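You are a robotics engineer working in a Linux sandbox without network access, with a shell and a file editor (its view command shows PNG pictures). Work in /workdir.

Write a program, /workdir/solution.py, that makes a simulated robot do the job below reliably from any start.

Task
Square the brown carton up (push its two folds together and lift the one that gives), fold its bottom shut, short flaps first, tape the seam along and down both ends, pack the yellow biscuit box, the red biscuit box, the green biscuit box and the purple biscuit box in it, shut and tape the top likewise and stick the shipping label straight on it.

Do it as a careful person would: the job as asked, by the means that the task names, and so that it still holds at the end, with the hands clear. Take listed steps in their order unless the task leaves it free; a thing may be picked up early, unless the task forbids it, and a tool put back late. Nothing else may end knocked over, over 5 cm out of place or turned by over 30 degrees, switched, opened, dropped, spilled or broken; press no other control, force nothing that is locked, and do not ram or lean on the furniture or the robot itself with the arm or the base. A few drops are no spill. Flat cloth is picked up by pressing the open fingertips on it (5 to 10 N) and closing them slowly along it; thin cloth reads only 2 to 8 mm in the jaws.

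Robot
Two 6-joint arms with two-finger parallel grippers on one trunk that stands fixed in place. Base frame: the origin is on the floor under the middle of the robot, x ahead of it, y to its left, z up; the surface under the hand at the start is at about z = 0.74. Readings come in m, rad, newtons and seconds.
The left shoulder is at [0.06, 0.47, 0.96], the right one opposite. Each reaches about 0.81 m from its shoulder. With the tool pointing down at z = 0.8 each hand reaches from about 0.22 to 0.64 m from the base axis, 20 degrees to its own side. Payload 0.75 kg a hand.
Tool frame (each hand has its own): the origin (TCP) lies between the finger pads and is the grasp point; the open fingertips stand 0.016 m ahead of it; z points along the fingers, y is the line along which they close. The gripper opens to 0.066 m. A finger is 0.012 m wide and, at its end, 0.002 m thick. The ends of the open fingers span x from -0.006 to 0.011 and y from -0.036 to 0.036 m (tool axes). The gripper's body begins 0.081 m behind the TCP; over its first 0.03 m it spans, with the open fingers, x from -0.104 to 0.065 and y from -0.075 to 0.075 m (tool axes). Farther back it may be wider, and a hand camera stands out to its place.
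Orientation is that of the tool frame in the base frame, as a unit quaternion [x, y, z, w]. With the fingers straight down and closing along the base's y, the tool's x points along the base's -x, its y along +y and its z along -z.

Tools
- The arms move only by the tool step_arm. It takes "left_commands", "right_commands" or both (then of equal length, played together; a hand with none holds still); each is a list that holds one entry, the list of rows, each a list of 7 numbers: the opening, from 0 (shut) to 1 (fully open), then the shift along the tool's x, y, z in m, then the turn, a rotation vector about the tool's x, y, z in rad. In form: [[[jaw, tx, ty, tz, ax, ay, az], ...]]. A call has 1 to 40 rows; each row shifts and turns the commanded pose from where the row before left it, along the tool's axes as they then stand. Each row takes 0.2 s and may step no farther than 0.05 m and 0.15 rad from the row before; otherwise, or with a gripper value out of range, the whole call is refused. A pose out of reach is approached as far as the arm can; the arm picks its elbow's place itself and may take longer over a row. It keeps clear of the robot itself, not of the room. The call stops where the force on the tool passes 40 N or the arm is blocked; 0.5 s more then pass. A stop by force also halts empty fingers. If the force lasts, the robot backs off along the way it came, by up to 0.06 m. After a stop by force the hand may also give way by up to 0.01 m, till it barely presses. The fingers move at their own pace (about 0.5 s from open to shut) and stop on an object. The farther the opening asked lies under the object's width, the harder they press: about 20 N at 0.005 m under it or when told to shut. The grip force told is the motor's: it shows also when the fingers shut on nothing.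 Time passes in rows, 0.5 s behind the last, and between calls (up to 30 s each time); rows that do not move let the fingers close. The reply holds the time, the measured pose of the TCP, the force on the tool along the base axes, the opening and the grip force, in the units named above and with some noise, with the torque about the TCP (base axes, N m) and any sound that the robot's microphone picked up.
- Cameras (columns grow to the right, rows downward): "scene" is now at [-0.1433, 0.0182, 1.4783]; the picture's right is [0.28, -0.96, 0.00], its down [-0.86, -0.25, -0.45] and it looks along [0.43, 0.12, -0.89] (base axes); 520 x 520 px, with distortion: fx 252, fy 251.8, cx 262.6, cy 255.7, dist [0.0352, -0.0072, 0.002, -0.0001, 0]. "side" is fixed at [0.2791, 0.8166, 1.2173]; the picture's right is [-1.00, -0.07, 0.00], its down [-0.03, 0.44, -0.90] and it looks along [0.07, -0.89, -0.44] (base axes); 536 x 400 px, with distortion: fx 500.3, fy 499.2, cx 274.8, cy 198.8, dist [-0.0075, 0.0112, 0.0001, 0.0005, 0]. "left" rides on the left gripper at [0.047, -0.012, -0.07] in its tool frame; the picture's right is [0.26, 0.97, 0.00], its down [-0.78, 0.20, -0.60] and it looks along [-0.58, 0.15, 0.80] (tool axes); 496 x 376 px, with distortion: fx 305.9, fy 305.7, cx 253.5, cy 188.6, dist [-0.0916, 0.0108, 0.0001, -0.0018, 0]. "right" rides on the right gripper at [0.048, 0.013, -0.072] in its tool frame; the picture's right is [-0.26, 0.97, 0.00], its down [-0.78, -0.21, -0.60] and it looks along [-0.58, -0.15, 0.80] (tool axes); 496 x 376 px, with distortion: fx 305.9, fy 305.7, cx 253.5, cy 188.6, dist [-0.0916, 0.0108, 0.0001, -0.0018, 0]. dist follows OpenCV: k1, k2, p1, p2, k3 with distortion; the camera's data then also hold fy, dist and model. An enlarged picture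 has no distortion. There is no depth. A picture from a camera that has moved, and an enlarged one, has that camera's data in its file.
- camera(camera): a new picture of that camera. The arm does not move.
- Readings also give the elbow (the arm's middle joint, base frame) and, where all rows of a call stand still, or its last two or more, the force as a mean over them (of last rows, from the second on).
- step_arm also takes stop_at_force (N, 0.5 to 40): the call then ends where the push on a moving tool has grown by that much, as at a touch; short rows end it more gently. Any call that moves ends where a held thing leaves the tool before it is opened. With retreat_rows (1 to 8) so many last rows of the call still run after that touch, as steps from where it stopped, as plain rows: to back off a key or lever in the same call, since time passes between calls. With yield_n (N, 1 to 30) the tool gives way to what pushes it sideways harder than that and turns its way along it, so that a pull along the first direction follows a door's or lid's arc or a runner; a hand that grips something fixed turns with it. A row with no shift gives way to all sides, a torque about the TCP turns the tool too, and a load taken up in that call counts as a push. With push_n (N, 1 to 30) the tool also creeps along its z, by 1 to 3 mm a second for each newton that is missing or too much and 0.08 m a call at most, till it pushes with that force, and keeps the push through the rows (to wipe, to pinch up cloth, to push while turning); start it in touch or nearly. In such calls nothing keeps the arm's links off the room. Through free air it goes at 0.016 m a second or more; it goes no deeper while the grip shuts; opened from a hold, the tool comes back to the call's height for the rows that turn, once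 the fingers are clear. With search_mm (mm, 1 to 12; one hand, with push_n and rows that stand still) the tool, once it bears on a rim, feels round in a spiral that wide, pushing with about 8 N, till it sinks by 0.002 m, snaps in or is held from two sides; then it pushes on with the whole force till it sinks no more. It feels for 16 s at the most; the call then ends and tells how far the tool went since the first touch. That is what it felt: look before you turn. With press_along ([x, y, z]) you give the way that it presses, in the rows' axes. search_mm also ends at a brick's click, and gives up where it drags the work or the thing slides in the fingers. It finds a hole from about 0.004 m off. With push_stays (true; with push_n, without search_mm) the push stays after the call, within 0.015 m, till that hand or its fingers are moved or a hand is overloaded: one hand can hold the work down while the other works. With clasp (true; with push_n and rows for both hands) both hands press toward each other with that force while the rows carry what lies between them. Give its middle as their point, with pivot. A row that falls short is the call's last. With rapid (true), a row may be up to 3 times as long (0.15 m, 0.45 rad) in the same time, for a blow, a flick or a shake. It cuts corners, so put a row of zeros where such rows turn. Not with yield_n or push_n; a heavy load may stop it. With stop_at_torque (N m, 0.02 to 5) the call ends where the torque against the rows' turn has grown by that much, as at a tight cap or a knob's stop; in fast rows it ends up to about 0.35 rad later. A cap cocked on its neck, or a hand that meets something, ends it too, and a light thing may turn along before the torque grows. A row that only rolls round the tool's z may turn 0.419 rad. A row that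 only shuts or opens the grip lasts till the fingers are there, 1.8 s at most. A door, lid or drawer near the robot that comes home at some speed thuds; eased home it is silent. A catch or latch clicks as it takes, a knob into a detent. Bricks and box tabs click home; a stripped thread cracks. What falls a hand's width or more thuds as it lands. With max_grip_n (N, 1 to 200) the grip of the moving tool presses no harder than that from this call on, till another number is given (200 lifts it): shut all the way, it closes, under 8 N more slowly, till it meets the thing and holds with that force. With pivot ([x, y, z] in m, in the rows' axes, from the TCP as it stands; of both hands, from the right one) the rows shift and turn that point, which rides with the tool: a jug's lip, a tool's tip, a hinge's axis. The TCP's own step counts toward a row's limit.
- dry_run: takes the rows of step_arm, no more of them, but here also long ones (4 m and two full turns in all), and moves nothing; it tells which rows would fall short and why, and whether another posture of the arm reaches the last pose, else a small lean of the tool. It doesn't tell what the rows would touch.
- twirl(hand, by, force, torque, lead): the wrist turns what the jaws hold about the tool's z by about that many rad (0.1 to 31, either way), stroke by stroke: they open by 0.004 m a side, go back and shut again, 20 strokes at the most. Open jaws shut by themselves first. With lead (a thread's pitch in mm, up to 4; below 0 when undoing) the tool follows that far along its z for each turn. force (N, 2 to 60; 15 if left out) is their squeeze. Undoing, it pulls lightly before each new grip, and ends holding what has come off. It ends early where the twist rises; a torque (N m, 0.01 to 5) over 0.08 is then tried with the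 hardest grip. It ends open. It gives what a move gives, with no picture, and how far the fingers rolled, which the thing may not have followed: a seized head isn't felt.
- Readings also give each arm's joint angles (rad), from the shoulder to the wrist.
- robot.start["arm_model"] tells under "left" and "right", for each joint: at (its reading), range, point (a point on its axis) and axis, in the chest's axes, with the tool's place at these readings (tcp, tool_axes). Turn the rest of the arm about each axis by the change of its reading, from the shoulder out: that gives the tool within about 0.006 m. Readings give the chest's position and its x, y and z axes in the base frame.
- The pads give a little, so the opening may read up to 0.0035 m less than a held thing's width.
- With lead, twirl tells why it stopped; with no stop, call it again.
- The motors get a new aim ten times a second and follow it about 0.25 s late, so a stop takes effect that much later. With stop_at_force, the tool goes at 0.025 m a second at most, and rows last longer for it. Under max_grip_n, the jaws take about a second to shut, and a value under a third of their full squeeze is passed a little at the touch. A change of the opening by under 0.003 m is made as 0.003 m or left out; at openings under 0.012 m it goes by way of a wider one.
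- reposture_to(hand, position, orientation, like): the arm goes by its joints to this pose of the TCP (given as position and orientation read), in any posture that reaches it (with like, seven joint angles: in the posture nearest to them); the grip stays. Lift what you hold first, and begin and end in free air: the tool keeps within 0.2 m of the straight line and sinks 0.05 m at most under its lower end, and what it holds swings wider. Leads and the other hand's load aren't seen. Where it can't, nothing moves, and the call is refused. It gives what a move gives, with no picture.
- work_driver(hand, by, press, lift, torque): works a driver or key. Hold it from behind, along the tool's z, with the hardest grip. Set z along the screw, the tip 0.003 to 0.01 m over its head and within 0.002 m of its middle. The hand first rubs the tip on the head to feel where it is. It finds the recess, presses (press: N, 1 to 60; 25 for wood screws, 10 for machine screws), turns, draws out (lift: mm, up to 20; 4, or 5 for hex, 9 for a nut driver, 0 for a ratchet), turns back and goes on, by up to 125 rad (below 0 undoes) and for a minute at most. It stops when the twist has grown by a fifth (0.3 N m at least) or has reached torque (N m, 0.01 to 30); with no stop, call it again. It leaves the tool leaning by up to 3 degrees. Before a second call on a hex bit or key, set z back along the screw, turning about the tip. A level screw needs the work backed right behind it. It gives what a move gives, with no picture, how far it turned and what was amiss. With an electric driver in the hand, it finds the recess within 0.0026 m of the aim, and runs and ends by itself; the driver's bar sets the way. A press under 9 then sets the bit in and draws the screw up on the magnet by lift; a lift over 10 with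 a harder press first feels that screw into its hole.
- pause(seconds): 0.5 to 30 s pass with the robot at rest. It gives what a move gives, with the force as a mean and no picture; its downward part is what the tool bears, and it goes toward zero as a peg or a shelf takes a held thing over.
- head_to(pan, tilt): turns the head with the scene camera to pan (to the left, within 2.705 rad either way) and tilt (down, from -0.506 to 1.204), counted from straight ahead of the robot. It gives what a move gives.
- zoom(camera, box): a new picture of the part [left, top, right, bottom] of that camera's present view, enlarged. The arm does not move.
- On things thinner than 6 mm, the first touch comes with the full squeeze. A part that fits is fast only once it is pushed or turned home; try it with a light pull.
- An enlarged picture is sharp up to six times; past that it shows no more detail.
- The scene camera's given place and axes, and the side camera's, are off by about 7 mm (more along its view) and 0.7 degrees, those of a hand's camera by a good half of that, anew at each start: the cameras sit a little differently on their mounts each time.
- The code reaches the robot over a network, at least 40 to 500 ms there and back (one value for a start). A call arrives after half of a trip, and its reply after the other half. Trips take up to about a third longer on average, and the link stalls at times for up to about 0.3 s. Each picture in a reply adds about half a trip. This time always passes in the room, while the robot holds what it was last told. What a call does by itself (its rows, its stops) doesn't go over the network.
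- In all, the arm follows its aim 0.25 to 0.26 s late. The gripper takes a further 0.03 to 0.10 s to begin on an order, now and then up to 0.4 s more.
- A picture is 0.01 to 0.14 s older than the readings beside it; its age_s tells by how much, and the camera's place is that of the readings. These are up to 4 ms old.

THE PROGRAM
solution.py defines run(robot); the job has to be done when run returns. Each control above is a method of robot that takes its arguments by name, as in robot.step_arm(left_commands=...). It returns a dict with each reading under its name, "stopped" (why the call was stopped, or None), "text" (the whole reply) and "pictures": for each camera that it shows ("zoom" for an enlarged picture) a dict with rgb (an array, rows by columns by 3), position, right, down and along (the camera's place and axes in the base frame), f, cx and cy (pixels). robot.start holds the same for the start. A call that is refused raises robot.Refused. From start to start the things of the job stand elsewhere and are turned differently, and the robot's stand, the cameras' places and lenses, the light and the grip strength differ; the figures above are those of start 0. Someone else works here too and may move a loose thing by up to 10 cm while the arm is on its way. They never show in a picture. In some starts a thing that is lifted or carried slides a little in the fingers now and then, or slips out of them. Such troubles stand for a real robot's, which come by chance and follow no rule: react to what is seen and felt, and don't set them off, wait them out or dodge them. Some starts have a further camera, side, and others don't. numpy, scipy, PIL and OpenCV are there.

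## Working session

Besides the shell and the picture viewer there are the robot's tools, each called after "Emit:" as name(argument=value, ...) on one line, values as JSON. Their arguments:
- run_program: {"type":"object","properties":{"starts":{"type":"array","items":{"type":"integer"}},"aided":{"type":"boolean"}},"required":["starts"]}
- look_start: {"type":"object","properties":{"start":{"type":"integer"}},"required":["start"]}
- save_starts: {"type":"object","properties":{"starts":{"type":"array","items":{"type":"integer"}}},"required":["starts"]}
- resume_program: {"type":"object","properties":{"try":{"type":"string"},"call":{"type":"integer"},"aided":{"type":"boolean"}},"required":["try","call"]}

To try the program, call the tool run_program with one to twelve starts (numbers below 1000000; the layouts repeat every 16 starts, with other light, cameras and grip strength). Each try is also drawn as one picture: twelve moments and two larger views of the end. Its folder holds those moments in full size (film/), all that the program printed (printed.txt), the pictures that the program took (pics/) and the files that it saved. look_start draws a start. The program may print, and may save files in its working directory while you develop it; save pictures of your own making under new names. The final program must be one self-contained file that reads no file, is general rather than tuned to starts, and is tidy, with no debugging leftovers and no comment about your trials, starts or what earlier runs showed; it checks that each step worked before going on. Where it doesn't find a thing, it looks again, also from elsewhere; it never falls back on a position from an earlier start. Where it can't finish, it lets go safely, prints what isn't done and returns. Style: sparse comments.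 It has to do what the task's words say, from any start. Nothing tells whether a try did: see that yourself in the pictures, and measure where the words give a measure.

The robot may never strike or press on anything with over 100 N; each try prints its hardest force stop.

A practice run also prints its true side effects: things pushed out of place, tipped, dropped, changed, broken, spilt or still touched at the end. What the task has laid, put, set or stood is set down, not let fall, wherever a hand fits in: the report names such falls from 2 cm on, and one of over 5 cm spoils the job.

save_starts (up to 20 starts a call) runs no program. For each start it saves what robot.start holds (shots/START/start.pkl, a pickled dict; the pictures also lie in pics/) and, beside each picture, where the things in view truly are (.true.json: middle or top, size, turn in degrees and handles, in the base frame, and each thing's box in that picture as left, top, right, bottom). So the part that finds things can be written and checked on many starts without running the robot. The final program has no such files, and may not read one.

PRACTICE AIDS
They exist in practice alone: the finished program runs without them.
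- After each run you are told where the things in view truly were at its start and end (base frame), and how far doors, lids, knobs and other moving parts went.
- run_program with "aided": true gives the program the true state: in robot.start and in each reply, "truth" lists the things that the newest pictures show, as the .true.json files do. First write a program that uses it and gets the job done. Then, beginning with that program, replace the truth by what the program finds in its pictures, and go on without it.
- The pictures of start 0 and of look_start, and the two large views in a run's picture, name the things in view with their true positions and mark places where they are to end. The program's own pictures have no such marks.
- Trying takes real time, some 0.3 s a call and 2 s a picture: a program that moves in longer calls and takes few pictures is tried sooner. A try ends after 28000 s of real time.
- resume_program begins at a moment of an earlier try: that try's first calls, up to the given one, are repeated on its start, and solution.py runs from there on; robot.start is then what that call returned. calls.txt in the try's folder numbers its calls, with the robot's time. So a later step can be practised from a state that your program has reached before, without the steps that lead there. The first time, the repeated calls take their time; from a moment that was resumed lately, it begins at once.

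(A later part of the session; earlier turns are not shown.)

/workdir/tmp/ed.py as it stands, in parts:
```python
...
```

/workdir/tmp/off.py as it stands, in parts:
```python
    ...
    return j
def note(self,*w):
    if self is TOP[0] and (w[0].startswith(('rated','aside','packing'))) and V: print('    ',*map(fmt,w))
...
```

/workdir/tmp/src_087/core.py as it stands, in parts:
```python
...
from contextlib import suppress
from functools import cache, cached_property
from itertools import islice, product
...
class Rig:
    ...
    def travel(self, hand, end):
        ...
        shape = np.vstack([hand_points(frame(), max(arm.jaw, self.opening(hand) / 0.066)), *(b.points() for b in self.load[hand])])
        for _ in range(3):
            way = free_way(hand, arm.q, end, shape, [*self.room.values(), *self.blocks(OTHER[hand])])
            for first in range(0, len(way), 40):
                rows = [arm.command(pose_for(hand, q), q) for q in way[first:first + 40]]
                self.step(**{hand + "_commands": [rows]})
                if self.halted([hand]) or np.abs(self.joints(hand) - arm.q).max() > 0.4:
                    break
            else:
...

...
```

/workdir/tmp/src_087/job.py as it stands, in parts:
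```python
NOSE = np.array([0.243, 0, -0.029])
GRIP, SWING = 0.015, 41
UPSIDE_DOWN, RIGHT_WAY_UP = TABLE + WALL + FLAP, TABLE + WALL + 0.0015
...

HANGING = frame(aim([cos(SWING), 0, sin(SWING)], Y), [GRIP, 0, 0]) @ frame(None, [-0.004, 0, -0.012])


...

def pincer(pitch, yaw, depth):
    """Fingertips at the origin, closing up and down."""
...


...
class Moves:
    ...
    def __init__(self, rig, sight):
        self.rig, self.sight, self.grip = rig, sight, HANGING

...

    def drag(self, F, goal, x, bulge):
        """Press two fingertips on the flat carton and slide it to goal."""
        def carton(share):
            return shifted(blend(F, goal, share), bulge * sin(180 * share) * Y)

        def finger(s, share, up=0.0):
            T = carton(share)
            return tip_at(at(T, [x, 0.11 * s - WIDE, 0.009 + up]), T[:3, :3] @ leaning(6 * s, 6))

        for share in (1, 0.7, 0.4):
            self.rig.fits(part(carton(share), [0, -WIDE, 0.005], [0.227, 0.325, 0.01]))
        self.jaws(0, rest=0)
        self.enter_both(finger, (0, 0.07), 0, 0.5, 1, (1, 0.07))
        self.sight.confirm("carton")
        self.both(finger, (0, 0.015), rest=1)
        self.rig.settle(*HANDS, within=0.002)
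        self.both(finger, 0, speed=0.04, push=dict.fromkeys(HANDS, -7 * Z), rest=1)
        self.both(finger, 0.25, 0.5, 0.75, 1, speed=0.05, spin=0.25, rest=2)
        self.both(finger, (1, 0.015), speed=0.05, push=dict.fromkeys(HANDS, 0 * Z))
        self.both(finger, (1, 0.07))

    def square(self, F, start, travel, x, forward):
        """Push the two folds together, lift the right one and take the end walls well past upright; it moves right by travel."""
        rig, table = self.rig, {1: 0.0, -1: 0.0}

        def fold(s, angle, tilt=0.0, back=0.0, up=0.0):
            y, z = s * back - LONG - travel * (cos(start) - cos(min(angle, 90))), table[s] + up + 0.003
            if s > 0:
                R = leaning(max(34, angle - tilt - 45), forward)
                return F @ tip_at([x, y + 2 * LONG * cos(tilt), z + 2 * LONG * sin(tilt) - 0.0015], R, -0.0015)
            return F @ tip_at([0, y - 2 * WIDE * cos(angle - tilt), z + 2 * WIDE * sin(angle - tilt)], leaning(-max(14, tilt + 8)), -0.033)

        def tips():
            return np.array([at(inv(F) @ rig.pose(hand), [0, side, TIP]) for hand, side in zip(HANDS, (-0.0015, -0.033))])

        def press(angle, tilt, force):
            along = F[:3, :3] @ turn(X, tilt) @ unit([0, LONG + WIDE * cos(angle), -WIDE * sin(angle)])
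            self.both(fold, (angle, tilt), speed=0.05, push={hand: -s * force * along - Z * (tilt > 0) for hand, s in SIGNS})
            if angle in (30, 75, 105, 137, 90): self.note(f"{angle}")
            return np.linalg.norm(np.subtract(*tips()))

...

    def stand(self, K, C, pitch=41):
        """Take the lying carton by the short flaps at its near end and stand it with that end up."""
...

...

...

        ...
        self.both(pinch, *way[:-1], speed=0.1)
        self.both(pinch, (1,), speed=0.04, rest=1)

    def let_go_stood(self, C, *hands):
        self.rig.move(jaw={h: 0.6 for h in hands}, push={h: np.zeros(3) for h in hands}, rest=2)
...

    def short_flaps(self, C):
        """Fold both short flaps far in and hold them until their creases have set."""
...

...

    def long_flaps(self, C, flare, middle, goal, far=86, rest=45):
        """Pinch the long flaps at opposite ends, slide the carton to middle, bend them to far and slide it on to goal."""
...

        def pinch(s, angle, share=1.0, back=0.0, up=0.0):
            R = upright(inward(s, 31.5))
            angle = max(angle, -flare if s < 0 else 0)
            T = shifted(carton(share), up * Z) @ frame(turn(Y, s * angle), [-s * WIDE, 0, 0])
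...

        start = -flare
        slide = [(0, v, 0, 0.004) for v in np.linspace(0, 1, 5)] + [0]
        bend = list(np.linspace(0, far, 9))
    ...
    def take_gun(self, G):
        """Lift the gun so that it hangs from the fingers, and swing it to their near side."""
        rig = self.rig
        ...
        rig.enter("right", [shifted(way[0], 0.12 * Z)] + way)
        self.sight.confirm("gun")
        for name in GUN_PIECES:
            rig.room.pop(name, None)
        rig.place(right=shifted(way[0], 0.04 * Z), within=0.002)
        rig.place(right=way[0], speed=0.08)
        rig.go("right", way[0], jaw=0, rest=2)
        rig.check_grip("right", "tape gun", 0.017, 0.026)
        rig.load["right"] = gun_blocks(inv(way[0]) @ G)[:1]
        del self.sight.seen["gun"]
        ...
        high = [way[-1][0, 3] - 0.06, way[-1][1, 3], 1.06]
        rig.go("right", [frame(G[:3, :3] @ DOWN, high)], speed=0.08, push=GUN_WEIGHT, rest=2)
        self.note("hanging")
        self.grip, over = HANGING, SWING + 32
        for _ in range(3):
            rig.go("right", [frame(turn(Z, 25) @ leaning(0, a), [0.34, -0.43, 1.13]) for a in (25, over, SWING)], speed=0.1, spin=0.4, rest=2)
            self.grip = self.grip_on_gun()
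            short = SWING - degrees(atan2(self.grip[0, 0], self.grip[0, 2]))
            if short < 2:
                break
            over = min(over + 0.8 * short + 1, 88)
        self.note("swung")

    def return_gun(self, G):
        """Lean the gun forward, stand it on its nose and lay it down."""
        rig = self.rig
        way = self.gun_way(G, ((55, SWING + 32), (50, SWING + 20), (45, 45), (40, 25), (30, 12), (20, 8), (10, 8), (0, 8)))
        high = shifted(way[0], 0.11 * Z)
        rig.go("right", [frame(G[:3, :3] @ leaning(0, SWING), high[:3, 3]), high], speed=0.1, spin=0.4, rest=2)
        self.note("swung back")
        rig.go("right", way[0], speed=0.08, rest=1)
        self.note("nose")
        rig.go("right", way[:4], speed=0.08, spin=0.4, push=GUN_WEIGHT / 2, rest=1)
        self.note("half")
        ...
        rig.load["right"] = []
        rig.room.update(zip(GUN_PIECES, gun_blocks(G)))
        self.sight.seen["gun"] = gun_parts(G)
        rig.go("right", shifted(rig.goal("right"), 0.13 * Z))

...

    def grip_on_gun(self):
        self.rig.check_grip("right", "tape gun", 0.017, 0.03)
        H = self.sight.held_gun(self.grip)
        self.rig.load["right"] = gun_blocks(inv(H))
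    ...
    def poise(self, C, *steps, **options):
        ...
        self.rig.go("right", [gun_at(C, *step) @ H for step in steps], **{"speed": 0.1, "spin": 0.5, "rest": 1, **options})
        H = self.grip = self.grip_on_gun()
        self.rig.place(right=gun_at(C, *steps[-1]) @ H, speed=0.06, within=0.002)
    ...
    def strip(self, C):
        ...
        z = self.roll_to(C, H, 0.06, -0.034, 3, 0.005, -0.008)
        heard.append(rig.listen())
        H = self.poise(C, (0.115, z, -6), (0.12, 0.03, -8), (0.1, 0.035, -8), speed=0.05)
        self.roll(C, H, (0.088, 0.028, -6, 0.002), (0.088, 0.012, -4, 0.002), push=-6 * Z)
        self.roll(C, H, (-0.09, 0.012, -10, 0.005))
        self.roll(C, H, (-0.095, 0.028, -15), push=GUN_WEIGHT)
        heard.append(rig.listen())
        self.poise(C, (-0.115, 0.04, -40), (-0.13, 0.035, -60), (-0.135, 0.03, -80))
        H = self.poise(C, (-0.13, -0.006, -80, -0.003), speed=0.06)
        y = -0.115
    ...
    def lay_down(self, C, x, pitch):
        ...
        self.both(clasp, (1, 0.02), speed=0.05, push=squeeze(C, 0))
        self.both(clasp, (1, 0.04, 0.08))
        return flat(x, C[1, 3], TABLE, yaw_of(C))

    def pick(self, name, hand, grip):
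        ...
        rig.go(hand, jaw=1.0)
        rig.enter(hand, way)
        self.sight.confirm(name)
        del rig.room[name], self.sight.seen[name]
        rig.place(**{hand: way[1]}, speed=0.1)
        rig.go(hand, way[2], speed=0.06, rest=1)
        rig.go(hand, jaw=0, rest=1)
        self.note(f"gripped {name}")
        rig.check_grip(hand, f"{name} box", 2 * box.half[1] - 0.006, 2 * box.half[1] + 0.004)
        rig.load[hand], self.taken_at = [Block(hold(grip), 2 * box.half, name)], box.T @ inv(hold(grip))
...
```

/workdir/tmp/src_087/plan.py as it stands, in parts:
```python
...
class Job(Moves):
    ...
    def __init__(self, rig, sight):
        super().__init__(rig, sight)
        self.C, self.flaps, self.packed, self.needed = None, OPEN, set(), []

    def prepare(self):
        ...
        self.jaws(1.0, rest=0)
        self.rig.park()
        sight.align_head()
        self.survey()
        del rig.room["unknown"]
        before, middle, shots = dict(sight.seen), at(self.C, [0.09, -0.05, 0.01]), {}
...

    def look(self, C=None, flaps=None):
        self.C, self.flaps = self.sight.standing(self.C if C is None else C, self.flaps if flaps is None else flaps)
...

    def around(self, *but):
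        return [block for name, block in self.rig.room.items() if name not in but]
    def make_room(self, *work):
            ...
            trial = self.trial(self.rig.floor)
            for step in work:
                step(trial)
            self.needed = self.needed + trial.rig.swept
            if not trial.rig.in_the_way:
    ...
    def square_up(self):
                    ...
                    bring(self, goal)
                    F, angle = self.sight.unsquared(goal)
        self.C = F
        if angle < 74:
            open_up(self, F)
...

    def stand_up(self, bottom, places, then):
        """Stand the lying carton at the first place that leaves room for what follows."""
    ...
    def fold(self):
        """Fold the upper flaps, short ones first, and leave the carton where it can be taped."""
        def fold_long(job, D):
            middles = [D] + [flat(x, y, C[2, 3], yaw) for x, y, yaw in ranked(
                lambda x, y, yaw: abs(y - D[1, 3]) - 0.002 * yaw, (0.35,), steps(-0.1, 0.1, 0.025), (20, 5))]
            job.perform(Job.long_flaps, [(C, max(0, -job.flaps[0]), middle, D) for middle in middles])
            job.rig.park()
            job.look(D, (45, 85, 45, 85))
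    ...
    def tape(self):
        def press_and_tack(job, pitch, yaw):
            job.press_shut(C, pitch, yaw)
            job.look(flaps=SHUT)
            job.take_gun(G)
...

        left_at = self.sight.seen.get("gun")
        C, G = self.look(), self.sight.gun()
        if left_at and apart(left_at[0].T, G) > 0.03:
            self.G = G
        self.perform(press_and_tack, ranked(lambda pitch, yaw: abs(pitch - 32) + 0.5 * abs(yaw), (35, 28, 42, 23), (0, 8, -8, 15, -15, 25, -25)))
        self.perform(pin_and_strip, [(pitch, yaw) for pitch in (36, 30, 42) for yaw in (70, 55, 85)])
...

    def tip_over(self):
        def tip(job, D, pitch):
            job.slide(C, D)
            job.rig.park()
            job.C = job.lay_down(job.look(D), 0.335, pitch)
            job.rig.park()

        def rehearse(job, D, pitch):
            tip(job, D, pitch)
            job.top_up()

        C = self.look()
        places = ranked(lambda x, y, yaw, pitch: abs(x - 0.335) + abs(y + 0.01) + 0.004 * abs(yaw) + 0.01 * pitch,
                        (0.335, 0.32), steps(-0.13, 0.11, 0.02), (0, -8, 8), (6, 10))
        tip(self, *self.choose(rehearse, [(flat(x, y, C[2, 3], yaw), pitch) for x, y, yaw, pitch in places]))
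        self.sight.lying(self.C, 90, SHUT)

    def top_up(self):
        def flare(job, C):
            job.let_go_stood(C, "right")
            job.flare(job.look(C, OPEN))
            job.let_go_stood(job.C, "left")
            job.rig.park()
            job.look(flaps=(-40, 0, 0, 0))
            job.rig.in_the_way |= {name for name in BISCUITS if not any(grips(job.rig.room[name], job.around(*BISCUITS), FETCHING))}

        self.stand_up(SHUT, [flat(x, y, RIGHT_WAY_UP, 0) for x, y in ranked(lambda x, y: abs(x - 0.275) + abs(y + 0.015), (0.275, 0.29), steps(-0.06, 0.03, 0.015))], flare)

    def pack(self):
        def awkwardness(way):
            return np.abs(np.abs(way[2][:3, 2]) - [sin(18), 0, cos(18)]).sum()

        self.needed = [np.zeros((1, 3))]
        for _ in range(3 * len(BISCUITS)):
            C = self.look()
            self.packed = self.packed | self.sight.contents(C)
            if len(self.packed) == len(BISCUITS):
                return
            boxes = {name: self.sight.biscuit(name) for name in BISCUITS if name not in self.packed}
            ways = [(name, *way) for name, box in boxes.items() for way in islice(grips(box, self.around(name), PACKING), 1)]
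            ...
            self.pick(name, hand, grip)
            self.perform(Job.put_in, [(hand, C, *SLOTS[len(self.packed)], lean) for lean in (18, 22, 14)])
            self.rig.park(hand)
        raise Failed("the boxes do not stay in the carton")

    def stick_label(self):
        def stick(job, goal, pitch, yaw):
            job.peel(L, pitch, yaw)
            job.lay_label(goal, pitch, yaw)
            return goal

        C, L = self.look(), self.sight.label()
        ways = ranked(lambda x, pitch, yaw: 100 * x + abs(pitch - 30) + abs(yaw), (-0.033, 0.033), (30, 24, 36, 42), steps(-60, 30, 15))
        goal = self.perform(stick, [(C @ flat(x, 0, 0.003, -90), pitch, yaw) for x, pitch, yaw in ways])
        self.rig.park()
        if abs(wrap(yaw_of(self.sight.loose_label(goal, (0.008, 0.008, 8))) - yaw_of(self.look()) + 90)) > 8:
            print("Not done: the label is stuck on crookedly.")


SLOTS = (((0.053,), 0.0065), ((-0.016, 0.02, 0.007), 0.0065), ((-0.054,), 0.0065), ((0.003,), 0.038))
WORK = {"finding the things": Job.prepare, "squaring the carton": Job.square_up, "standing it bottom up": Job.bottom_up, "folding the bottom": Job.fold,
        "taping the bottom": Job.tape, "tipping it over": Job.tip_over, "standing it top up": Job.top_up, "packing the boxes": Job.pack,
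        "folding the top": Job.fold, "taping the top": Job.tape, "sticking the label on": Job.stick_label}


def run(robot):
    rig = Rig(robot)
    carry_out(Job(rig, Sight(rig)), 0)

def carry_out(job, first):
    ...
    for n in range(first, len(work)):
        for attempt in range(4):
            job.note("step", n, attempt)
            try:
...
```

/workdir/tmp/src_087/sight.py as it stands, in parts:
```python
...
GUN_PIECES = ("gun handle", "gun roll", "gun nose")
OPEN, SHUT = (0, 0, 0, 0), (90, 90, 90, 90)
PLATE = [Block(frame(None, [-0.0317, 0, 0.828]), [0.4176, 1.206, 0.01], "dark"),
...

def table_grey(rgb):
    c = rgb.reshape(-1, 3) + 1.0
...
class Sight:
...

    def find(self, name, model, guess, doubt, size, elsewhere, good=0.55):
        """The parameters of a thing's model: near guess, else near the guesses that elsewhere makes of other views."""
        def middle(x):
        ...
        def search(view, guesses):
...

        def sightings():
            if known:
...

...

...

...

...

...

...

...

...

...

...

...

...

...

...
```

```bash
cd /workdir && cat > tmp/e1.py <<'E'
exec(open('tmp/ed.py').read())
sub('job','GRIP, SWING = 0.015, 41','GRIP, SWING = 0.011, 41')
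sub('job','''HANGING = frame(aim([cos(SWING), 0, sin(SWING)], Y), [GRIP, 0, 0]) @ frame(None, [-0.004, 0, -0.012])
''','''def gun_grip(swing):
    """The tool in the frame of the gun, which has swung by this much from the fingers' line."""
    return frame(aim([cos(swing), 0, sin(swing)], Y), [GRIP, 0, 0]) @ frame(None, [-0.004, 0, -0.012])


def carrying(lean):
    return frame(turn(Z, 25) @ leaning(0, lean), [0.34, -0.43, 1.13])
''')
sub('job','self.rig, self.sight, self.grip = rig, sight, HANGING','self.rig, self.sight, self.grip, self.notch = rig, sight, gun_grip(SWING), 0.0')
between('job','    def drag(self','    def stand(self','''    def drag(self, F, goal, x, bulge):
        """Press two fingertips on the flat carton and slide it to goal."""
        def carton(share):
            return shifted(blend(F, goal, share), bulge * sin(180 * share) * Y)

        def finger(s, share, up=0.0):
            T = carton(share)
            return tip_at(at(T, [x, 0.095 * s - 0.017, 0.007 + up]), T[:3, :3] @ leaning(6 * s, 6))

        for share in (1, 0.7, 0.4):
            self.rig.fits(part(carton(share), [0, -WIDE, 0.005], [0.227, 0.325, 0.01]))
        self.jaws(0, rest=0)
        self.enter_both(finger, (0, 0.07), 0, 0.5, 1, (1, 0.07))
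        self.both(finger, (0, 0.018), speed=0.08, rest=1)
        self.rig.settle(*HANDS, within=0.002)
        self.sight.confirm("carton")
        self.both(finger, 0, speed=0.015, push=dict.fromkeys(HANDS, -3 * Z))
        self.rig.move(push=dict.fromkeys(HANDS, -7 * Z), rest=1)
        self.both(finger, 0.25, 0.5, 0.75, 1, speed=0.05, spin=0.25, rest=2)
        self.both(finger, (1, 0.015), speed=0.05, push=dict.fromkeys(HANDS, 0 * Z))
        self.both(finger, (1, 0.07))

    def square(self, F, start, travel, x, forward):
        """Push the two folds together, lift the right one and take the end walls well past upright; it moves right by travel."""
        rig, table, shut = self.rig, {1: 0.0, -1: 0.0}, start < 10

        def fold(s, angle, tilt=0.0, back=0.0, up=0.0):
            y, z = s * back - LONG - travel * (cos(start) - cos(min(angle, 90))), table[s] + up + 0.003
            if s > 0:
                R = leaning(max(34, angle - tilt - 45), forward)
                return F @ tip_at([x, y + 2 * LONG * cos(tilt), z + 2 * LONG * sin(tilt) - (0.003 if angle < 30 else 0.0015)], R, -0.0015)
            return F @ tip_at([0, y - 2 * WIDE * cos(angle - tilt), z + 2 * WIDE * sin(angle - tilt) + self.notch], leaning(-max(14, tilt + 8)), -0.033)

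        def tips():
            return np.array([at(inv(F) @ rig.pose(hand), [0, side, TIP]) for hand, side in zip(HANDS, (-0.0015, -0.033))])

        def diagonal(angle):
            return 2 * np.array([0, LONG + WIDE * cos(angle), -WIDE * sin(angle)])

        def press(angle, tilt, force):
            """Returns by how much the fingertips are nearer to each other than the folds should be."""
            along, down = F[:3, :3] @ turn(X, tilt) @ unit(diagonal(angle)), Z * (tilt > 0)
            self.both(fold, (angle, tilt), speed=0.05, push={"left": -force * along - down - 3 * Z * (angle < 30), "right": force * along - down})
            if angle in (30, 75, 137): self.note(f"{angle}")
            return np.linalg.norm(diagonal(angle)) - np.linalg.norm(np.subtract(*tips()))

        def withdraw(angle, tilt):
            self.both(fold, (angle, tilt, 0.015, 0.002), speed=0.04, push=squeeze(F, 0))
            self.both(fold, (angle, tilt, 0.04, 0.05), speed=0.1)
            rig.park()

        rig.move(jaw={"left": 0, "right": 1})
        self.enter_both(fold, (start, 0, 0.012, 0.1), (start, 0, 0.012))
        self.both(fold, (start, 0, 0.012, 0.018), speed=0.08, rest=1)
        rig.settle(*HANDS, within=0.002)
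        self.sight.confirm("carton")
        if shut:
            rig.move(fold(1, 0, 0, 0.012, -0.0025), fold(-1, 0, 0, 0.012, -0.004), speed=0.015, push=dict.fromkeys(HANDS, -3 * Z), rest=1)
            table = dict(zip(table, tips()[:, 2]))
        self.both(fold, (start, 0, 0.01), speed=0.015, push={"left": -3 * Z * shut, "right": 0 * Z}, rest=1)
        rig.settle(*HANDS[shut:], within=0.0007)
        play = press(start, 0, 5)
        for stage in [stage for stage in SQUARING if stage[0] > start + 1]:
            ahead = press(*stage) - play
            self.note("ahead", stage[0], 1000 * ahead)
            if shut and 30 <= stage[0] <= 60 and not -0.55 * (0.334 - np.linalg.norm(diagonal(stage[0]))) < ahead < 0.015:
                self.notch = np.clip(self.notch - 0.0013 * np.sign(ahead), -0.002, 0.002)
                press(start, 0, 3)
                withdraw(start, 0)
                raise Failed("the carton did not open")
        rig.pause(6)
        for stage in ((120, 21, 4), (105, 11, 2), (90, 3, 0)):
            press(*stage)
        rig.fits(part(F, [0, -travel * cos(start), 0.07], [0.227, 0.21, 0.14]))
        withdraw(90, 3)
        return F @ frame(None, [0, -travel * cos(start), 0])

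''')
between('job','''        self.both(pinch, (1,), speed=0.04, rest=1)

    def let_go_stood''','    def short_flaps','''        self.both(pinch, (1,), speed=0.03, rest=1)
        self.jaws(0.6, rest=2)
        self.both(above_end(C), (0.07, -35), (0.11, -10), speed=0.12)
        rig.park()

    def flare(self, C):
        """While the left hand holds the carton down, bend its far flap outward to make room for packing."""
        rig = self.rig

        def pinch(angle, back=0.0):
            R = upright(inward(-1, 45))
            return C @ frame(turn(Y, angle), [WIDE, 0, 0]) @ tip_at(np.array([0.0015, -0.035, 0.05]) - back * R[:, 2], R)

        bend = [pinch(a) for a in np.linspace(0, 75, 7)]
        grasp = [above_end(C)(1, up, tilt) for up, tilt in ((0.11, -20), (0.048, -20))]
        rig.move(jaw={"left": 0.6, "right": 0.5})
        rig.enter("left", grasp)
        rig.enter("right", [pinch(0, 0.05)] + bend + [pinch(40, 0.05)])
        rig.settle(*HANDS, within=0.002)
        self.sight.confirm("carton")
        rig.move(grasp[1], bend[0], speed=0.06, rest=1)
        self.pinch_both()
        rig.fits(part(C, [0.03, 0, 0.03], [0.2, 0.206, 0.07]))
        rig.move(push={"left": -10 * Z})
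        rig.go("right", bend, spin=0.4, rest=1)
        self.note("bent")
        rig.pause(15)
        rig.go("right", [pinch(55), pinch(40)], spin=0.4, rest=1)
        rig.move(jaw={"left": 0.6, "right": 0.4}, push={"left": 0 * Z}, rest=2)
        rig.move(grasp[0], pinch(40, 0.05), speed=0.1)
        rig.park()

''')
sub('job','''def pincer(pitch''','''def above_end(C):
    return lambda s, up, tilt: C @ tip_at([0.005, s * (LONG + 0.0015), up], leaning(0, tilt))


def pincer(pitch''')
sub('job','def long_flaps(self, C, flare, middle','def long_flaps(self, C, bent, middle')
sub('job','angle = max(angle, -flare if s < 0 else 0)','angle = max(angle, bent[s])')
sub('job','        start = -flare\n','        start = min(bent.values())\n')
between('job','''        rig.go("right", [frame(G[:3, :3] @ DOWN, high)]''','    def return_gun','''        rig.go("right", [frame(G[:3, :3] @ DOWN, high)], speed=0.08, push=GUN_WEIGHT, rest=2)
        self.note("hanging")
        rig.go("right", carrying(25), speed=0.1, spin=0.4)
        self.swing_gun()

    def swing_gun(self):
        """Lean the hand over until the gun's weight has swung it to the fingers' near side."""
        over = SWING + 26
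        for _ in range(4):
            self.rig.go("right", [carrying(over), carrying(SWING)], speed=0.1, spin=0.4, rest=2)
            self.grip = self.grip_on_gun(gun_grip(10), (-30, -5, 15, 31))
            if self.short_of_swing() < 2 or over == 88:
                break
            over = min(over + 0.8 * self.short_of_swing() + 1, 88)
        self.note("swung")
        if self.short_of_swing() > 12:
            raise Failed("the tape gun is jammed in the fingers")

    def short_of_swing(self):
        return SWING - degrees(atan2(self.grip[0, 0], self.grip[0, 2]))

''')
sub('job','''"""Lift the gun so that it hangs from the fingers, and swing it to their near side."""''','''"""Lift the gun so that it hangs from the fingers."""''')
sub('job','''        self.sight.confirm("gun")
        for name in GUN_PIECES:
            rig.room.pop(name, None)
        rig.place(right=shifted(way[0], 0.04 * Z), within=0.002)
''','''        rig.place(right=shifted(way[0], 0.04 * Z), within=0.002)
        self.sight.confirm("gun")
        for name in GUN_PIECES:
            rig.room.pop(name, None)
''')
sub('job','''        rig.room.update(zip(GUN_PIECES, gun_blocks(G)))
        self.sight.seen["gun"] = gun_parts(G)
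''','''        rig.room.update(zip(GUN_PIECES, gun_blocks(G)))
''')
sub('job','''    def grip_on_gun(self):
        self.rig.check_grip("right", "tape gun", 0.017, 0.03)
        H = self.sight.held_gun(self.grip)''','''    def grip_on_gun(self, grip, swings=(0,)):
        self.rig.check_grip("right", "tape gun", 0.017, 0.03)
        H = self.sight.held_gun(grip, swings)''')
sub('job','H = self.grip = self.grip_on_gun()','H = self.grip = self.grip_on_gun(H)')
sub('job','''        self.grip = self.grip_on_gun()
        self.poise(C, (0, 0.07, -20)''','''        self.grip = self.grip_on_gun(self.grip)
        if self.short_of_swing() > 5:
            self.swing_gun()
            self.poise(C, (-0.16, 0.09, -20))
        self.poise(C, (0, 0.07, -20)''')
sub('job','''        heard.append(rig.listen())
        H = self.poise(C, (0.115, z, -6)''','''        heard.append(rig.listen())
        if "rip" not in heard[0]:
            self.roll(C, H, (0.1, z, -4, 0.005), (0.052, z, 3, 0.005))
            heard[0] += rig.listen()
        H = self.poise(C, (0.115, z, -6)''')
sub('job','self.poise(C, (-0.115, 0.04, -40), (-0.13, 0.035, -60), (-0.135, 0.03, -80))','self.poise(C, (-0.105, 0.038, -40), (-0.112, 0.038, -60), (-0.122, 0.034, -80))')
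sub('job','H = self.poise(C, (-0.13, -0.006, -80, -0.003), speed=0.06)','H = self.poise(C, (-0.13, 0.022, -80), (-0.13, -0.006, -80, -0.003), speed=0.06)')
sub('job','self.roll(C, H, (0.088, 0.028, -6, 0.002), (0.088, 0.012, -4, 0.002), push=-6 * Z)','self.roll(C, H, (0.092, 0.028, -6, 0.002), (0.092, 0.012, -4, 0.002), push=-6 * Z)')
between('job','''        rig.enter(hand, way)
        self.sight.confirm(name)''','''        rig.go(hand, jaw=0, rest=1)''','''        rig.enter(hand, way)
        self.sight.confirm(name, 0.012)
        rig.place(**{hand: way[1]}, speed=0.1)
        box = self.sight.between_fingers(hand, box)
        way = descent(box.T @ grip)
        del rig.room[name], self.sight.seen[name]
        rig.go(hand, way[1:], speed=0.05, rest=1)
''')
E
python3 tmp/e1.py && cat > tmp/e2.py <<'E'
exec(open('tmp/ed.py').read())
between('sight','    def confirm(self','    def note(self','''    def match(self, name, parts, doubt):
        """How far a thing lies from these parts, how well they fit it, and whether enough of it is in sight to tell."""
        middle, screens = np.mean([b.T[:3, 3] for b in parts], 0), self.screens(name)
        view = self.zoom(middle, 0.11 if name in BISCUITS else 0.22)
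        x, share = fit([view], lambda x, y, yaw: carried(motion(middle, x, y, 0, 0, 0, yaw), parts), [0] * 3, [doubt, doubt, 600 * doubt], screens)
        colours = view.outline(parts, screens)[4]
        self.note("confirm " + name, x, share, (colours[:, 0] != colours[:, 1]).sum())
        return np.hypot(*x[:2]), share, (colours[:, 0] != colours[:, 1]).sum() > 25

    def confirm(self, name, within=0.006):
        """Fail if a thing is plainly no longer where it was seen."""
        off, share, shown = self.match(name, self.seen[name], 0.005)
        if shown and (share < 0.3 or off > within):
            raise Failed(f"the {name} has been moved")

    def has_become(self, parts):
        """Whether the carton looks more like these parts than as it was last seen."""
        return self.match("carton", parts, 0.015)[1] > max(0.4, self.match("carton", self.seen["carton"], 0.015)[1])

    def between_fingers(self, hand, box):
        """A box as the open hand's own camera sees it from just above."""
        def model(x, y, yaw):
            return carried(motion(box.T[:3, 3], x, y, 0, 0, 0, yaw), [box])

        view = self.hand_view(hand, self.snap(hand))
        x, share = fit([view], model, [0] * 3, [0.005, 0.005, 3], open_fingers(self.rig.pose(hand)))
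        self.note("near " + box.colour, x, share)
        if share < 0.3 or np.hypot(*x[:2]) > 0.015:
            raise Failed(f"the {box.colour} box has been moved")
        return model(*x)[0]

''')
sub('sight','''def table_grey(rgb)''','''def open_fingers(T):
    return [part(T, [0.003, s * 0.045, -0.025], [0.03, 0.024, 0.08]) for s in (1, -1)]


def table_grey(rgb)''')
sub('sight','''                screens = [DECK] + [part(T, [0.003, s * 0.045, -0.025], [0.03, 0.024, 0.08]) for s in (1, -1)]
''','''                screens = [DECK] + open_fingers(T)
''')
sub('sight','''        return self.rig.joints(hand), self.robot.camera(camera=hand)["pictures"][hand]
''','''        return self.snap(hand)

    def snap(self, hand):
        return self.rig.joints(hand), self.robot.camera(camera=hand)["pictures"][hand]
''')
sub('sight','''    def find(self, name, model, guess, doubt, size, elsewhere, good=0.55):
        """The parameters of a thing's model: near guess, else near the guesses that elsewhere makes of other views."""''','''    def find(self, name, model, guess, doubt, size, elsewhere, good=0.55, variants=lambda x: [x]):
        """The parameters of a thing's model: near guess, else near the guesses that elsewhere makes of other views."""''')
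sub('sight','''            return max((fit([view], model, x, doubt, screens) for x in guesses), key=lambda r: r[1])
''','''            return max((fit([view], model, x, doubt, screens) for x in guesses), key=lambda r: r[1])

        def examine(view, x):
            """A later variant has to fit clearly better than the first."""
            first, *others = [search(view, [y]) for y in variants(x)]
            return max([first] + [r for r in others if r[1] > first[1] + 0.08], key=lambda r: r[1])
''')
sub('sight','yield search(self.zoom(middle(guess), size), known)','yield examine(self.zoom(middle(guess), size), guess)')
sub('sight','''            yield search(view, [x])
            yield search(view, elsewhere(view))''','''            yield examine(view, x)
            yield examine(view, search(view, elsewhere(view))[0])''')
sub('sight','yield search(view, known + elsewhere(view))','yield examine(view, search(view, known + elsewhere(view))[0])')
sub('sight','''        self.find(name, model, self.last.get(name), (0.008, 0.008, 12, 0.001), 0.11, elsewhere)''','''        def faces(x):
            return [(*x[:2], x[2] + more, face) for face in range(3) for more in (0, 90)]

        self.find(name, model, self.last.get(name), (0.008, 0.008, 12, 0.001), 0.11, elsewhere, variants=faces)''')
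sub('sight','''    def carton(self, model, guess, doubt, z, elsewhere=None):''','''    def carton(self, model, guess, doubt, z, elsewhere=None, **options):''')
sub('sight','0.22, elsewhere or around)','0.22, elsewhere or around, **options)')
sub('sight','return F, 2.0 if angle < 3.5 else angle','return F, max(2.0, angle - 2) if angle < 10 else angle')
between('sight','    def standing(self','    def biscuit(self','''    def standing(self, C, *flaps):
        """The standing carton: the middle of its upper creases, and how far its upper flaps are folded, given guesses of that."""
        C, x = self.carton(lambda x, y, yaw, angle, *flaps: standing_parts(flat(x, y, C[2, 3], yaw), angle, flaps),
                           [*place_of(C), 90, *flaps[0]], [0.012, 0.012, 4, 2] + [8] * 4, C[2, 3],
                           variants=lambda x: [x] + [[*x[:4], *other] for other in flaps[1:]])
        return C, x[1:]

''')
sub('sight','''    def held_gun(self, grip):''','''    def held_gun(self, grip, swings=(0,)):''')
sub('sight','''        x, share = fit([view], lambda *p: gun_parts(gun(*p)), [0] * 6, [8, 3, 3, 0.005, 0.0015, 0.0015], screens)
''','''        x, share = max((fit([view], lambda *p: gun_parts(gun(*p)), [swing] + [0] * 5, [8, 3, 3, 0.005, 0.0015, 0.0015], screens)
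                        for swing in swings), key=lambda r: r[1])
''')
sub('sight','''    def held_gun(self, grip):
        return grip
''','''    def held_gun(self, grip, swings=(0,)):
        return gun_grip(SWING)

    def has_become(self, parts):
        return False
''')
sub('sight','''    def find(self, name, model, guess, *how):''','''    def find(self, name, model, guess, *how, **options):''')
between('sight','    def on_feeder(self','    def loose_label','''    def whiteness(self, T, length, width):
        """How much of a patch about T is white."""
        view = self.zoom(T[:3, 3], 0.14)
        P = [[[x, y, 0] for x in steps(-length / 2, length / 2, 0.004)] for y in steps(-width / 2, width / 2, 0.004)]
        return likeness(view.sample(view.project(at(T, P))), "white").mean()

    def on_feeder(self):
        return self.whiteness(self.seen["feeder"][0].T @ flat(0.02, 0, 0, 0), 0.04, 0.05) > 0.3

''')

between('plan','    def look(self','    def around(self','''    def look(self, C=None, *flaps):
        self.C, self.flaps = self.sight.standing(self.C if C is None else C, *flaps or [self.flaps])
        return self.C

    def find_gun(self):
        """Where the gun lies; if it has been moved, so is, for the most part, the place where it belongs."""
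        left_at, G = self.sight.seen.get("gun"), self.sight.gun()
        if left_at and apart(left_at[0].T, G) > 0.03:
            self.G = blend(self.G, G, 0.65)
        return G

    def watch(self):
        """Look for the things again that are no longer where they were."""
        finders = {name: partial(self.sight.biscuit, name) for name in BISCUITS} | {"gun": self.find_gun, "feeder": self.sight.label}
        for name, find in finders.items():
            try:
                self.sight.confirm(name, 0.012)
            except (Failed, KeyError):
                with suppress(Failed):
                    find()

    def recover(self):
        """After a mishap: stop pushing, put down what is still held and take the hands away."""
        rig = self.rig
        with suppress(Failed):
            rig.move(push=dict.fromkeys(HANDS, 0 * Z), rest=2)
        for hand, arm in rig.arms.items():
            if rig.opening(hand) < 0.012 or arm.jaw > 0:
                rig.load[hand] = []
            with suppress(Failed):
                if not rig.load[hand]:
                    rig.go(hand, jaw=np.clip((rig.opening(hand) + 0.015) / 0.066, 0.3, 1), rest=2)
        for hand in HANDS:
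            back = -rig.goal(hand)[:3, 2] * (not rig.load[hand])
            for away in (0.02 * Z + 0.05 * back, 0.05 * Z):
                with suppress(Failed):
                    rig.go(hand, shifted(rig.goal(hand), away), speed=0.08)
        for hand in 2 * sorted(HANDS, key=lambda h: not rig.load[h]):
            with suppress(Failed):
                if rig.load[hand] and rig.load[hand][0].colour:
                    self.put_down(hand, self.taken_at)
                elif rig.load[hand]:
                    rig.enter(hand, carrying(SWING))
                    self.put_gun_back()
                rig.park(hand)

''')
sub('core','from functools import cache, cached_property','from functools import cache, cached_property, partial')
sub('plan','self.C, self.flaps, self.packed, self.needed = None, OPEN, set(), []','self.C, self.next, self.flaps, self.packed, self.needed, self.floor = None, None, OPEN, set(), [], 0.038')
sub('plan','''                    F, angle = self.sight.unsquared(goal)
''','''                    F, angle = self.sight.unsquared(goal)
                    self.watch()
''')
between('plan','    def stand_up(self','        def fold_long','''    def stand_up(self, bottom, places, then=None):
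        """Stand the lying carton at the first place that leaves room for what follows."""
        def stand(job, C, pitch):
            job.next = C
            job.stand(lying_frame(F, angle), C, pitch)
            job.look(C, OPEN)

        def rehearse(job, C, pitch):
            stand(job, C, pitch)
            if then:
                then(job)

        if self.next is not None and self.sight.has_become(standing_parts(self.next)):
            self.look(self.next, OPEN)
        else:
            F, angle = self.sight.lying(self.C, 85, bottom)
            stand(self, *self.choose(rehearse, [(C, pitch) for C in places for pitch in (41, 35)]))

    def bottom_up(self):
        places = ranked(lambda x, y: abs(x - 0.305) + abs(y + 0.025), (0.29, 0.305, 0.32), steps(-0.085, 0.02, 0.015))
        self.stand_up(OPEN, [flat(x, y, UPSIDE_DOWN, 0) for x, y in places])

    def fold(self):
        """Fold the upper flaps, short ones first, and leave the carton where it can be taped."""
''')
sub('plan','''            job.perform(Job.long_flaps, [(C, max(0, -job.flaps[0]), middle, D) for middle in middles])
''','''            bent = {s: angle * (abs(angle) > 8) for s, angle in zip((-1, 1), job.flaps[::2])}
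            job.perform(Job.long_flaps, [(C, bent, middle, D) for middle in middles])
''')
sub('plan','''        for _ in range(3):
            if min(self.flaps[1::2]) > 76:
                break
            self.short_flaps(self.look())
            self.rig.park()
            self.look(flaps=(self.flaps[0], 85, self.flaps[2], 85))
''','''        far, _, near, _ = self.flaps
        self.look(None, self.flaps, (far, 85, near, 85), (0, 85, 0, 85), (45, 85, 45, 85))
        for _ in range(4):
            if min(self.flaps[1::2]) > 76:
                break
            self.short_flaps(self.C)
            self.rig.park()
            self.look(None, (far, 85, near, 85), (far, 0, near, 85), (far, 85, near, 0))
''')
sub('plan','job.look(flaps=SHUT)','job.look(None, SHUT)')
sub('plan','''        left_at = self.sight.seen.get("gun")
        C, G = self.look(), self.sight.gun()
        if left_at and apart(left_at[0].T, G) > 0.03:
            self.G = G
''','''        C, G = self.look(None, self.flaps, (45, 85, 45, 85), (70, 85, 70, 85)), self.find_gun()
''')
sub('plan','''        self.rig.park()
        self.look()
        if min(self.flaps[::2]) < 80:''','''        self.rig.park()
        self.sight.gun()
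        self.look()
        if min(self.flaps[::2]) < 80:''')
between('plan','    def tip_over(self','    def pack(self','''    def tip_over(self):
        def tip(job, D, pitch):
            job.slide(C, D)
            job.rig.park()
            job.C = job.look(D)
            job.next = flat(0.335, job.C[1, 3], TABLE, yaw_of(job.C))
            job.lay_down(job.C, 0.335, pitch)
            job.rig.park()
            job.C, _ = job.sight.lying(job.next, 90, SHUT)

        def rehearse(job, D, pitch):
            tip(job, D, pitch)
            job.top_up()

        if self.next is not None and self.sight.has_become(lying_parts(*place_of(self.next), 90, SHUT)):
            self.C, _ = self.sight.lying(self.next, 90, SHUT)
        else:
            C = self.look()
            places = ranked(lambda x, y, yaw, pitch: abs(x - 0.335) + abs(y + 0.01) + 0.004 * abs(yaw) + 0.01 * pitch,
                            (0.335, 0.32), steps(-0.13, 0.11, 0.02), (0, -8, 8), (6, 10))
            tip(self, *self.choose(rehearse, [(flat(x, y, C[2, 3], yaw), pitch) for x, y, yaw, pitch in places]))

    def top_up(self):
        def reach_boxes(job):
            job.open_wide()
            job.rig.in_the_way |= {name for name, box in job.rig.room.items() if name in BISCUITS and not any(grips(box, job.around(*BISCUITS), FETCHING))}

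        places = ranked(lambda x, y: abs(x - 0.275) + abs(y + 0.015), (0.275, 0.29), steps(-0.06, 0.03, 0.015))
        self.stand_up(SHUT, [flat(x, y, RIGHT_WAY_UP, 0) for x, y in places], reach_boxes)

    def open_wide(self):
        self.look(None, OPEN, FLARED)
        if self.flaps[0] > -20:
            self.flare(self.C)
            self.look(None, FLARED, OPEN)
        if self.flaps[0] > -20:
            raise Failed("the far flap springs back")

''')
sub('job','''        self.both(clasp, (1, 0.04, 0.08))
        return flat(x, C[1, 3], TABLE, yaw_of(C))
''','''        self.both(clasp, (1, 0.04, 0.08))
''')
sub('sight','OPEN, SHUT = (0, 0, 0, 0), (90, 90, 90, 90)','OPEN, FLARED, SHUT = (0, 0, 0, 0), (-40, 0, 0, 0), (90, 90, 90, 90)')
sub('plan','''            self.perform(Job.put_in, [(hand, C, *SLOTS[len(self.packed)], lean) for lean in (18, 22, 14)])
''','''            slot = len(self.packed)
            if slot == 1:
                self.floor = 0.005 + 2 * boxes[name].half[2]
            self.perform(Job.put_in, [(hand, C, SLOTS[slot], self.floor if slot == 3 else 0.0065, lean) for lean in (18, 22, 14)])
''')
sub('plan','SLOTS = (((0.053,), 0.0065), ((-0.016, 0.02, 0.007), 0.0065), ((-0.054,), 0.0065), ((0.003,), 0.038))','SLOTS = (0.053,), (-0.016, 0.02, 0.007), (-0.054,), (0.003,)')
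between('plan','    def stick_label(self','\n\nSLOTS','''    def stick_label(self):
        def stick(job, goal, pitch, yaw):
            job.peel(L, pitch, yaw)
            job.lay_label(goal, pitch, yaw)
            job.rig.park()

        def stuck():
            return [goal for goal in goals if self.sight.whiteness(goal, *LABEL[:2]) > 0.25]

        C = self.look()
        goals = [C @ flat(x, 0, 0.003, -90) for x in (-0.033, 0.033)]
        if not stuck():
            L = self.sight.label()
            ways = ranked(lambda side, pitch, yaw: 6.6 * side + abs(pitch - 30) + abs(yaw), (0, 1), (30, 24, 36, 42), steps(-60, 30, 15))
            self.perform(stick, [(goals[side], pitch, yaw) for side, pitch, yaw in ways])
        C = self.look()
        for goal in stuck()[:1]:
            del self.sight.seen["carton"]
            if abs(wrap(yaw_of(self.sight.loose_label(goal, (0.008, 0.008, 8))) - yaw_of(C) + 90)) > 8:
                print("Not done: the label is stuck on crookedly.")
            return
        raise Failed("the label is not on the carton")
''')
sub('plan','''"standing it top up": Job.top_up, "packing the boxes": Job.pack,
        "folding the top"''','''"standing it top up": Job.top_up, "opening it wide": Job.open_wide,
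        "packing the boxes": Job.pack, "folding the top"''')
sub('plan','''        for attempt in range(4):
            job.note("step", n, attempt)''','''        job.next = None
        for attempt in range(5):
            job.note("step", n, attempt)''')
sub('plan','''            for step in work:
                step(trial)
''','''            for step in work:
                step(trial)
''')
E
python3 tmp/e2.py && cat tmp/off.py
```

```text
# think the whole job through on the layouts: python3 tmp/off.py [-v] 0 1 2
exec(open('tmp/ld.py').read()); exec(open('tmp/lays.py').read())
import time,os
Rig.enter=_enter
V='-v' in sys.argv
def short_(w): return w.replace('left','L').replace('right','R').replace(' hand','').replace(' and ','/').replace('the ','').replace(' cannot','!').replace('gun ','').replace(' ','')[:14]
_rate=Rehearsal.rate
def rate(s,v,what):
    if v<s.rating: s.what=what
    _rate(s,v,what)
Rehearsal.rate=rate; Rehearsal.what=''
def fmt(c):
    if isinstance(c,np.ndarray) and c.shape==(4,4): return '(%.3f %.3f %.0f)'%tuple(place_of(c))
    if isinstance(c,(tuple,list)): return '['+' '.join(map(fmt,c))+']'
    return '%.3g'%c if isinstance(c,float) else str(c)
def setup(s):
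    L=layout(s); _,rig=fake(); rig.room=room_of(L)
    for n in BISCUITS: rig.room[n].colour=n
    for h in HANDS: rig.arms[h].rebase(PARK[h],postures(h,PARK[h])[0])
    class S: seen={'gun':[],**{n:[rig.room[n]] for n in BISCUITS}}; last={'gun':[*at(L['gun'],ROLL)[:2],yaw_of(L['gun'])],'feeder':place_of(rig.room['label'].T),**{n:np.array([*place_of(rig.room[n].T),0]) for n in BISCUITS}}
    j=Job(rig,S); j.C=L['flat']; j.G=L['gun']; j=j.trial(-0.6); j.rig.rate=lambda v,w,r=j.rig: (v<r.rating) and (setattr(r,'rating',v),setattr(r,'what',w))
    return j
def note(self,*w):
    if self is TOP[0] and (w[0].startswith(('rated','aside','packing'))) and V: print('    ',*map(fmt,w))
    elif self is TOP[0] and w[0]=='aside': print('aside',w[1],end=' ')
Moves.note=note; TOP=[None]
from collections import Counter as Cnt
WHY=Cnt(); _fi=Failed.__init__
def fi(self,m):
    _fi(self,m); f=sys._getframe(1); names=[]
    while f: names.append(f.f_code.co_name); f=f.f_back
    mv=[n for n in names if n in vars(Moves) and n not in ('both','enter_both','roll','poise','choose','perform','park','jaws')]
    if 'for it' not in m: WHY[(mv or ['-'])[0]+':'+short_(m.replace('no room: ','').split('[')[0].split(' its')[0])]+=1
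Failed.__init__=fi
if __name__=='__main__':
  for s in [int(a) for a in sys.argv[1:] if a.isdigit()]:
    j=TOP[0]=setup(s); work=list(WORK.items())[1:]; print('==',s,end='\n' if V else ' ')
    for n,(name,step) in enumerate(work):
        if n>=int(os.environ.get('TO',99)): break
        t0=time.time(); j.rig.rating=1; j.rig.what=''; j.rig.in_the_way=set(); WHY.clear()
        try:
            if n==0 and 'TO' not in os.environ: j.make_room(*[w[1] for w in work[:6]])
            step(j)
        except Failed as e: print(name,'FAILED',e,WHY.most_common(6)); break
        if V and j.rig.rating<0.7: print('    why',WHY.most_common(5))
        print(f'{step.__name__} {j.rig.rating:.2f}',short_(j.rig.what),*j.rig.in_the_way,f'{time.time()-t0:.0f}s',end='\n' if V else ' | ',flush=True)
    print()
```

```bash
cd /workdir && sed -i 's/self\.floor = None, None/self.stack = None, None/; s/self\.floor = 0\.005/self.stack = 0.005/; s/self\.floor if slot/self.stack if slot/' src/plan.py && sed -i 's/for w in work\[:6\]/for w in work[:7]/' tmp/off.py && ./O 3 9 | cut -c1-420; cat > tmp/cal.py <<'E'
exec(open('/workdir/tmp/pic.py').read())
def load(run,s):
    j=resume(f'{run}_start{s}/cp1.pkl'); sg=j.sight; shots={}
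    for h in HANDS:
        shots[h]=[]
        for f in sorted(glob.glob(f'runs/{run}_start{s}/pics/*_{h}.png')):
            n=int(os.path.basename(f).split('_')[0])
            if 0<n<110 and len(shots[h])<12:
                p=pic(f); FAULTS[h]=FAULTLESS; T=View(p).T@inv(sg.rated[h])
                q=[q for q in postures(h,T) if slack(q)>0.1 and abs(q[3])<2.0]
                shots[h].append((q[0],p))
    things=[b for parts in sg.seen.values() for b in parts]
    return j,sg,shots,things
E
cat > tmp/a.py <<'E'
exec(open('/workdir/tmp/cal.py').read())
for s in (0,1,2,4,5,6,8,10,11,13,14,15):
    j,sg,shots,things=load('087',s); out=[]
    for h in HANDS:
        grey=table_grey(np.array([p["rgb"][::4, ::4] for _, p in shots[h]]))
        fingers = View(dict(shots[h][0][1], rgb=np.median([p["rgb"] for _, p in shots[h]], 0)), grey=grey)
        tool = fingers.T @ inv(sg.rated[h])
        R=[fit([fingers], lambda *p: carried(tool @ frame(None, p), FINGERTIPS), d * sg.rated[h][:3, 2], [0.004] * 3) for d in (-0.016, -0.008, 0, 0.008, 0.016)]
        x,sh=max(R,key=lambda r:r[1]); c=sg.rated[h][:3,:3].T@x
        out.append(f"{h[0]} {len(shots[h])} cam {np.round(1000*c,1)} {sh:.2f} | "+' '.join('%.0f:%.2f'%(1000*r[0]@sg.rated[h][:3,2],r[1]) for r in R))
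        overlay(f'f{s}{h[0]}',fingers,carried(tool @ frame(None, x), FINGERTIPS))
    print(s,*out,sep='   ')
E
python3 tmp/a.py
```

```text
== 3 square_up 1 5s | bottom_up 1 0s | fold 1 1s | tape 1 0s | tip_over 1 0s | top_up 1 0s | open_wide 1 0s | Traceback (most recent call last):
  File "/workdir/tmp/off.py", line 43, in <module>
    step(j)
    ~~~~^^^
  File "<string>", line 2129, in pack
  File "<string>", line 1071, in contents
  File "<string>", line 847, in zoom
AttributeError: 'Foresight' object has no attribute 'whole'
== 9 square_up 1 3s | bottom_up 1 0s | fold 1 1s | tape 1 1s | tip_over 1 1s | top_up 1 0s | open_wide 1 0s | Traceback (most recent call last):
  File "/workdir/tmp/off.py", line 43, in <module>
    step(j)
    ~~~~^^^
  File "<string>", line 2129, in pack
  File "<string>", line 1071, in contents
  File "<string>", line 847, in zoom
AttributeError: 'Foresight' object has no attribute 'whole'
0   l 12 cam [-5.1 -0.7 11.9] 0.48 | -12:0.21 -1:0.22 11:0.48 12:0.48 12:0.48   r 8 cam [ 2.1  2.1 -4.5] 0.41 | -5:0.41 -5:0.41 -5:0.41 -4:0.41 8:0.25Traceback (most recent call last):
  File "/workdir/tmp/a.py", line 3, in <module>
    j,sg,shots,things=load('087',s); out=[]
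                      ~~~~^^^^^^^^^
  File "<string>", line 11, in load
IndexError: list index out of range
```

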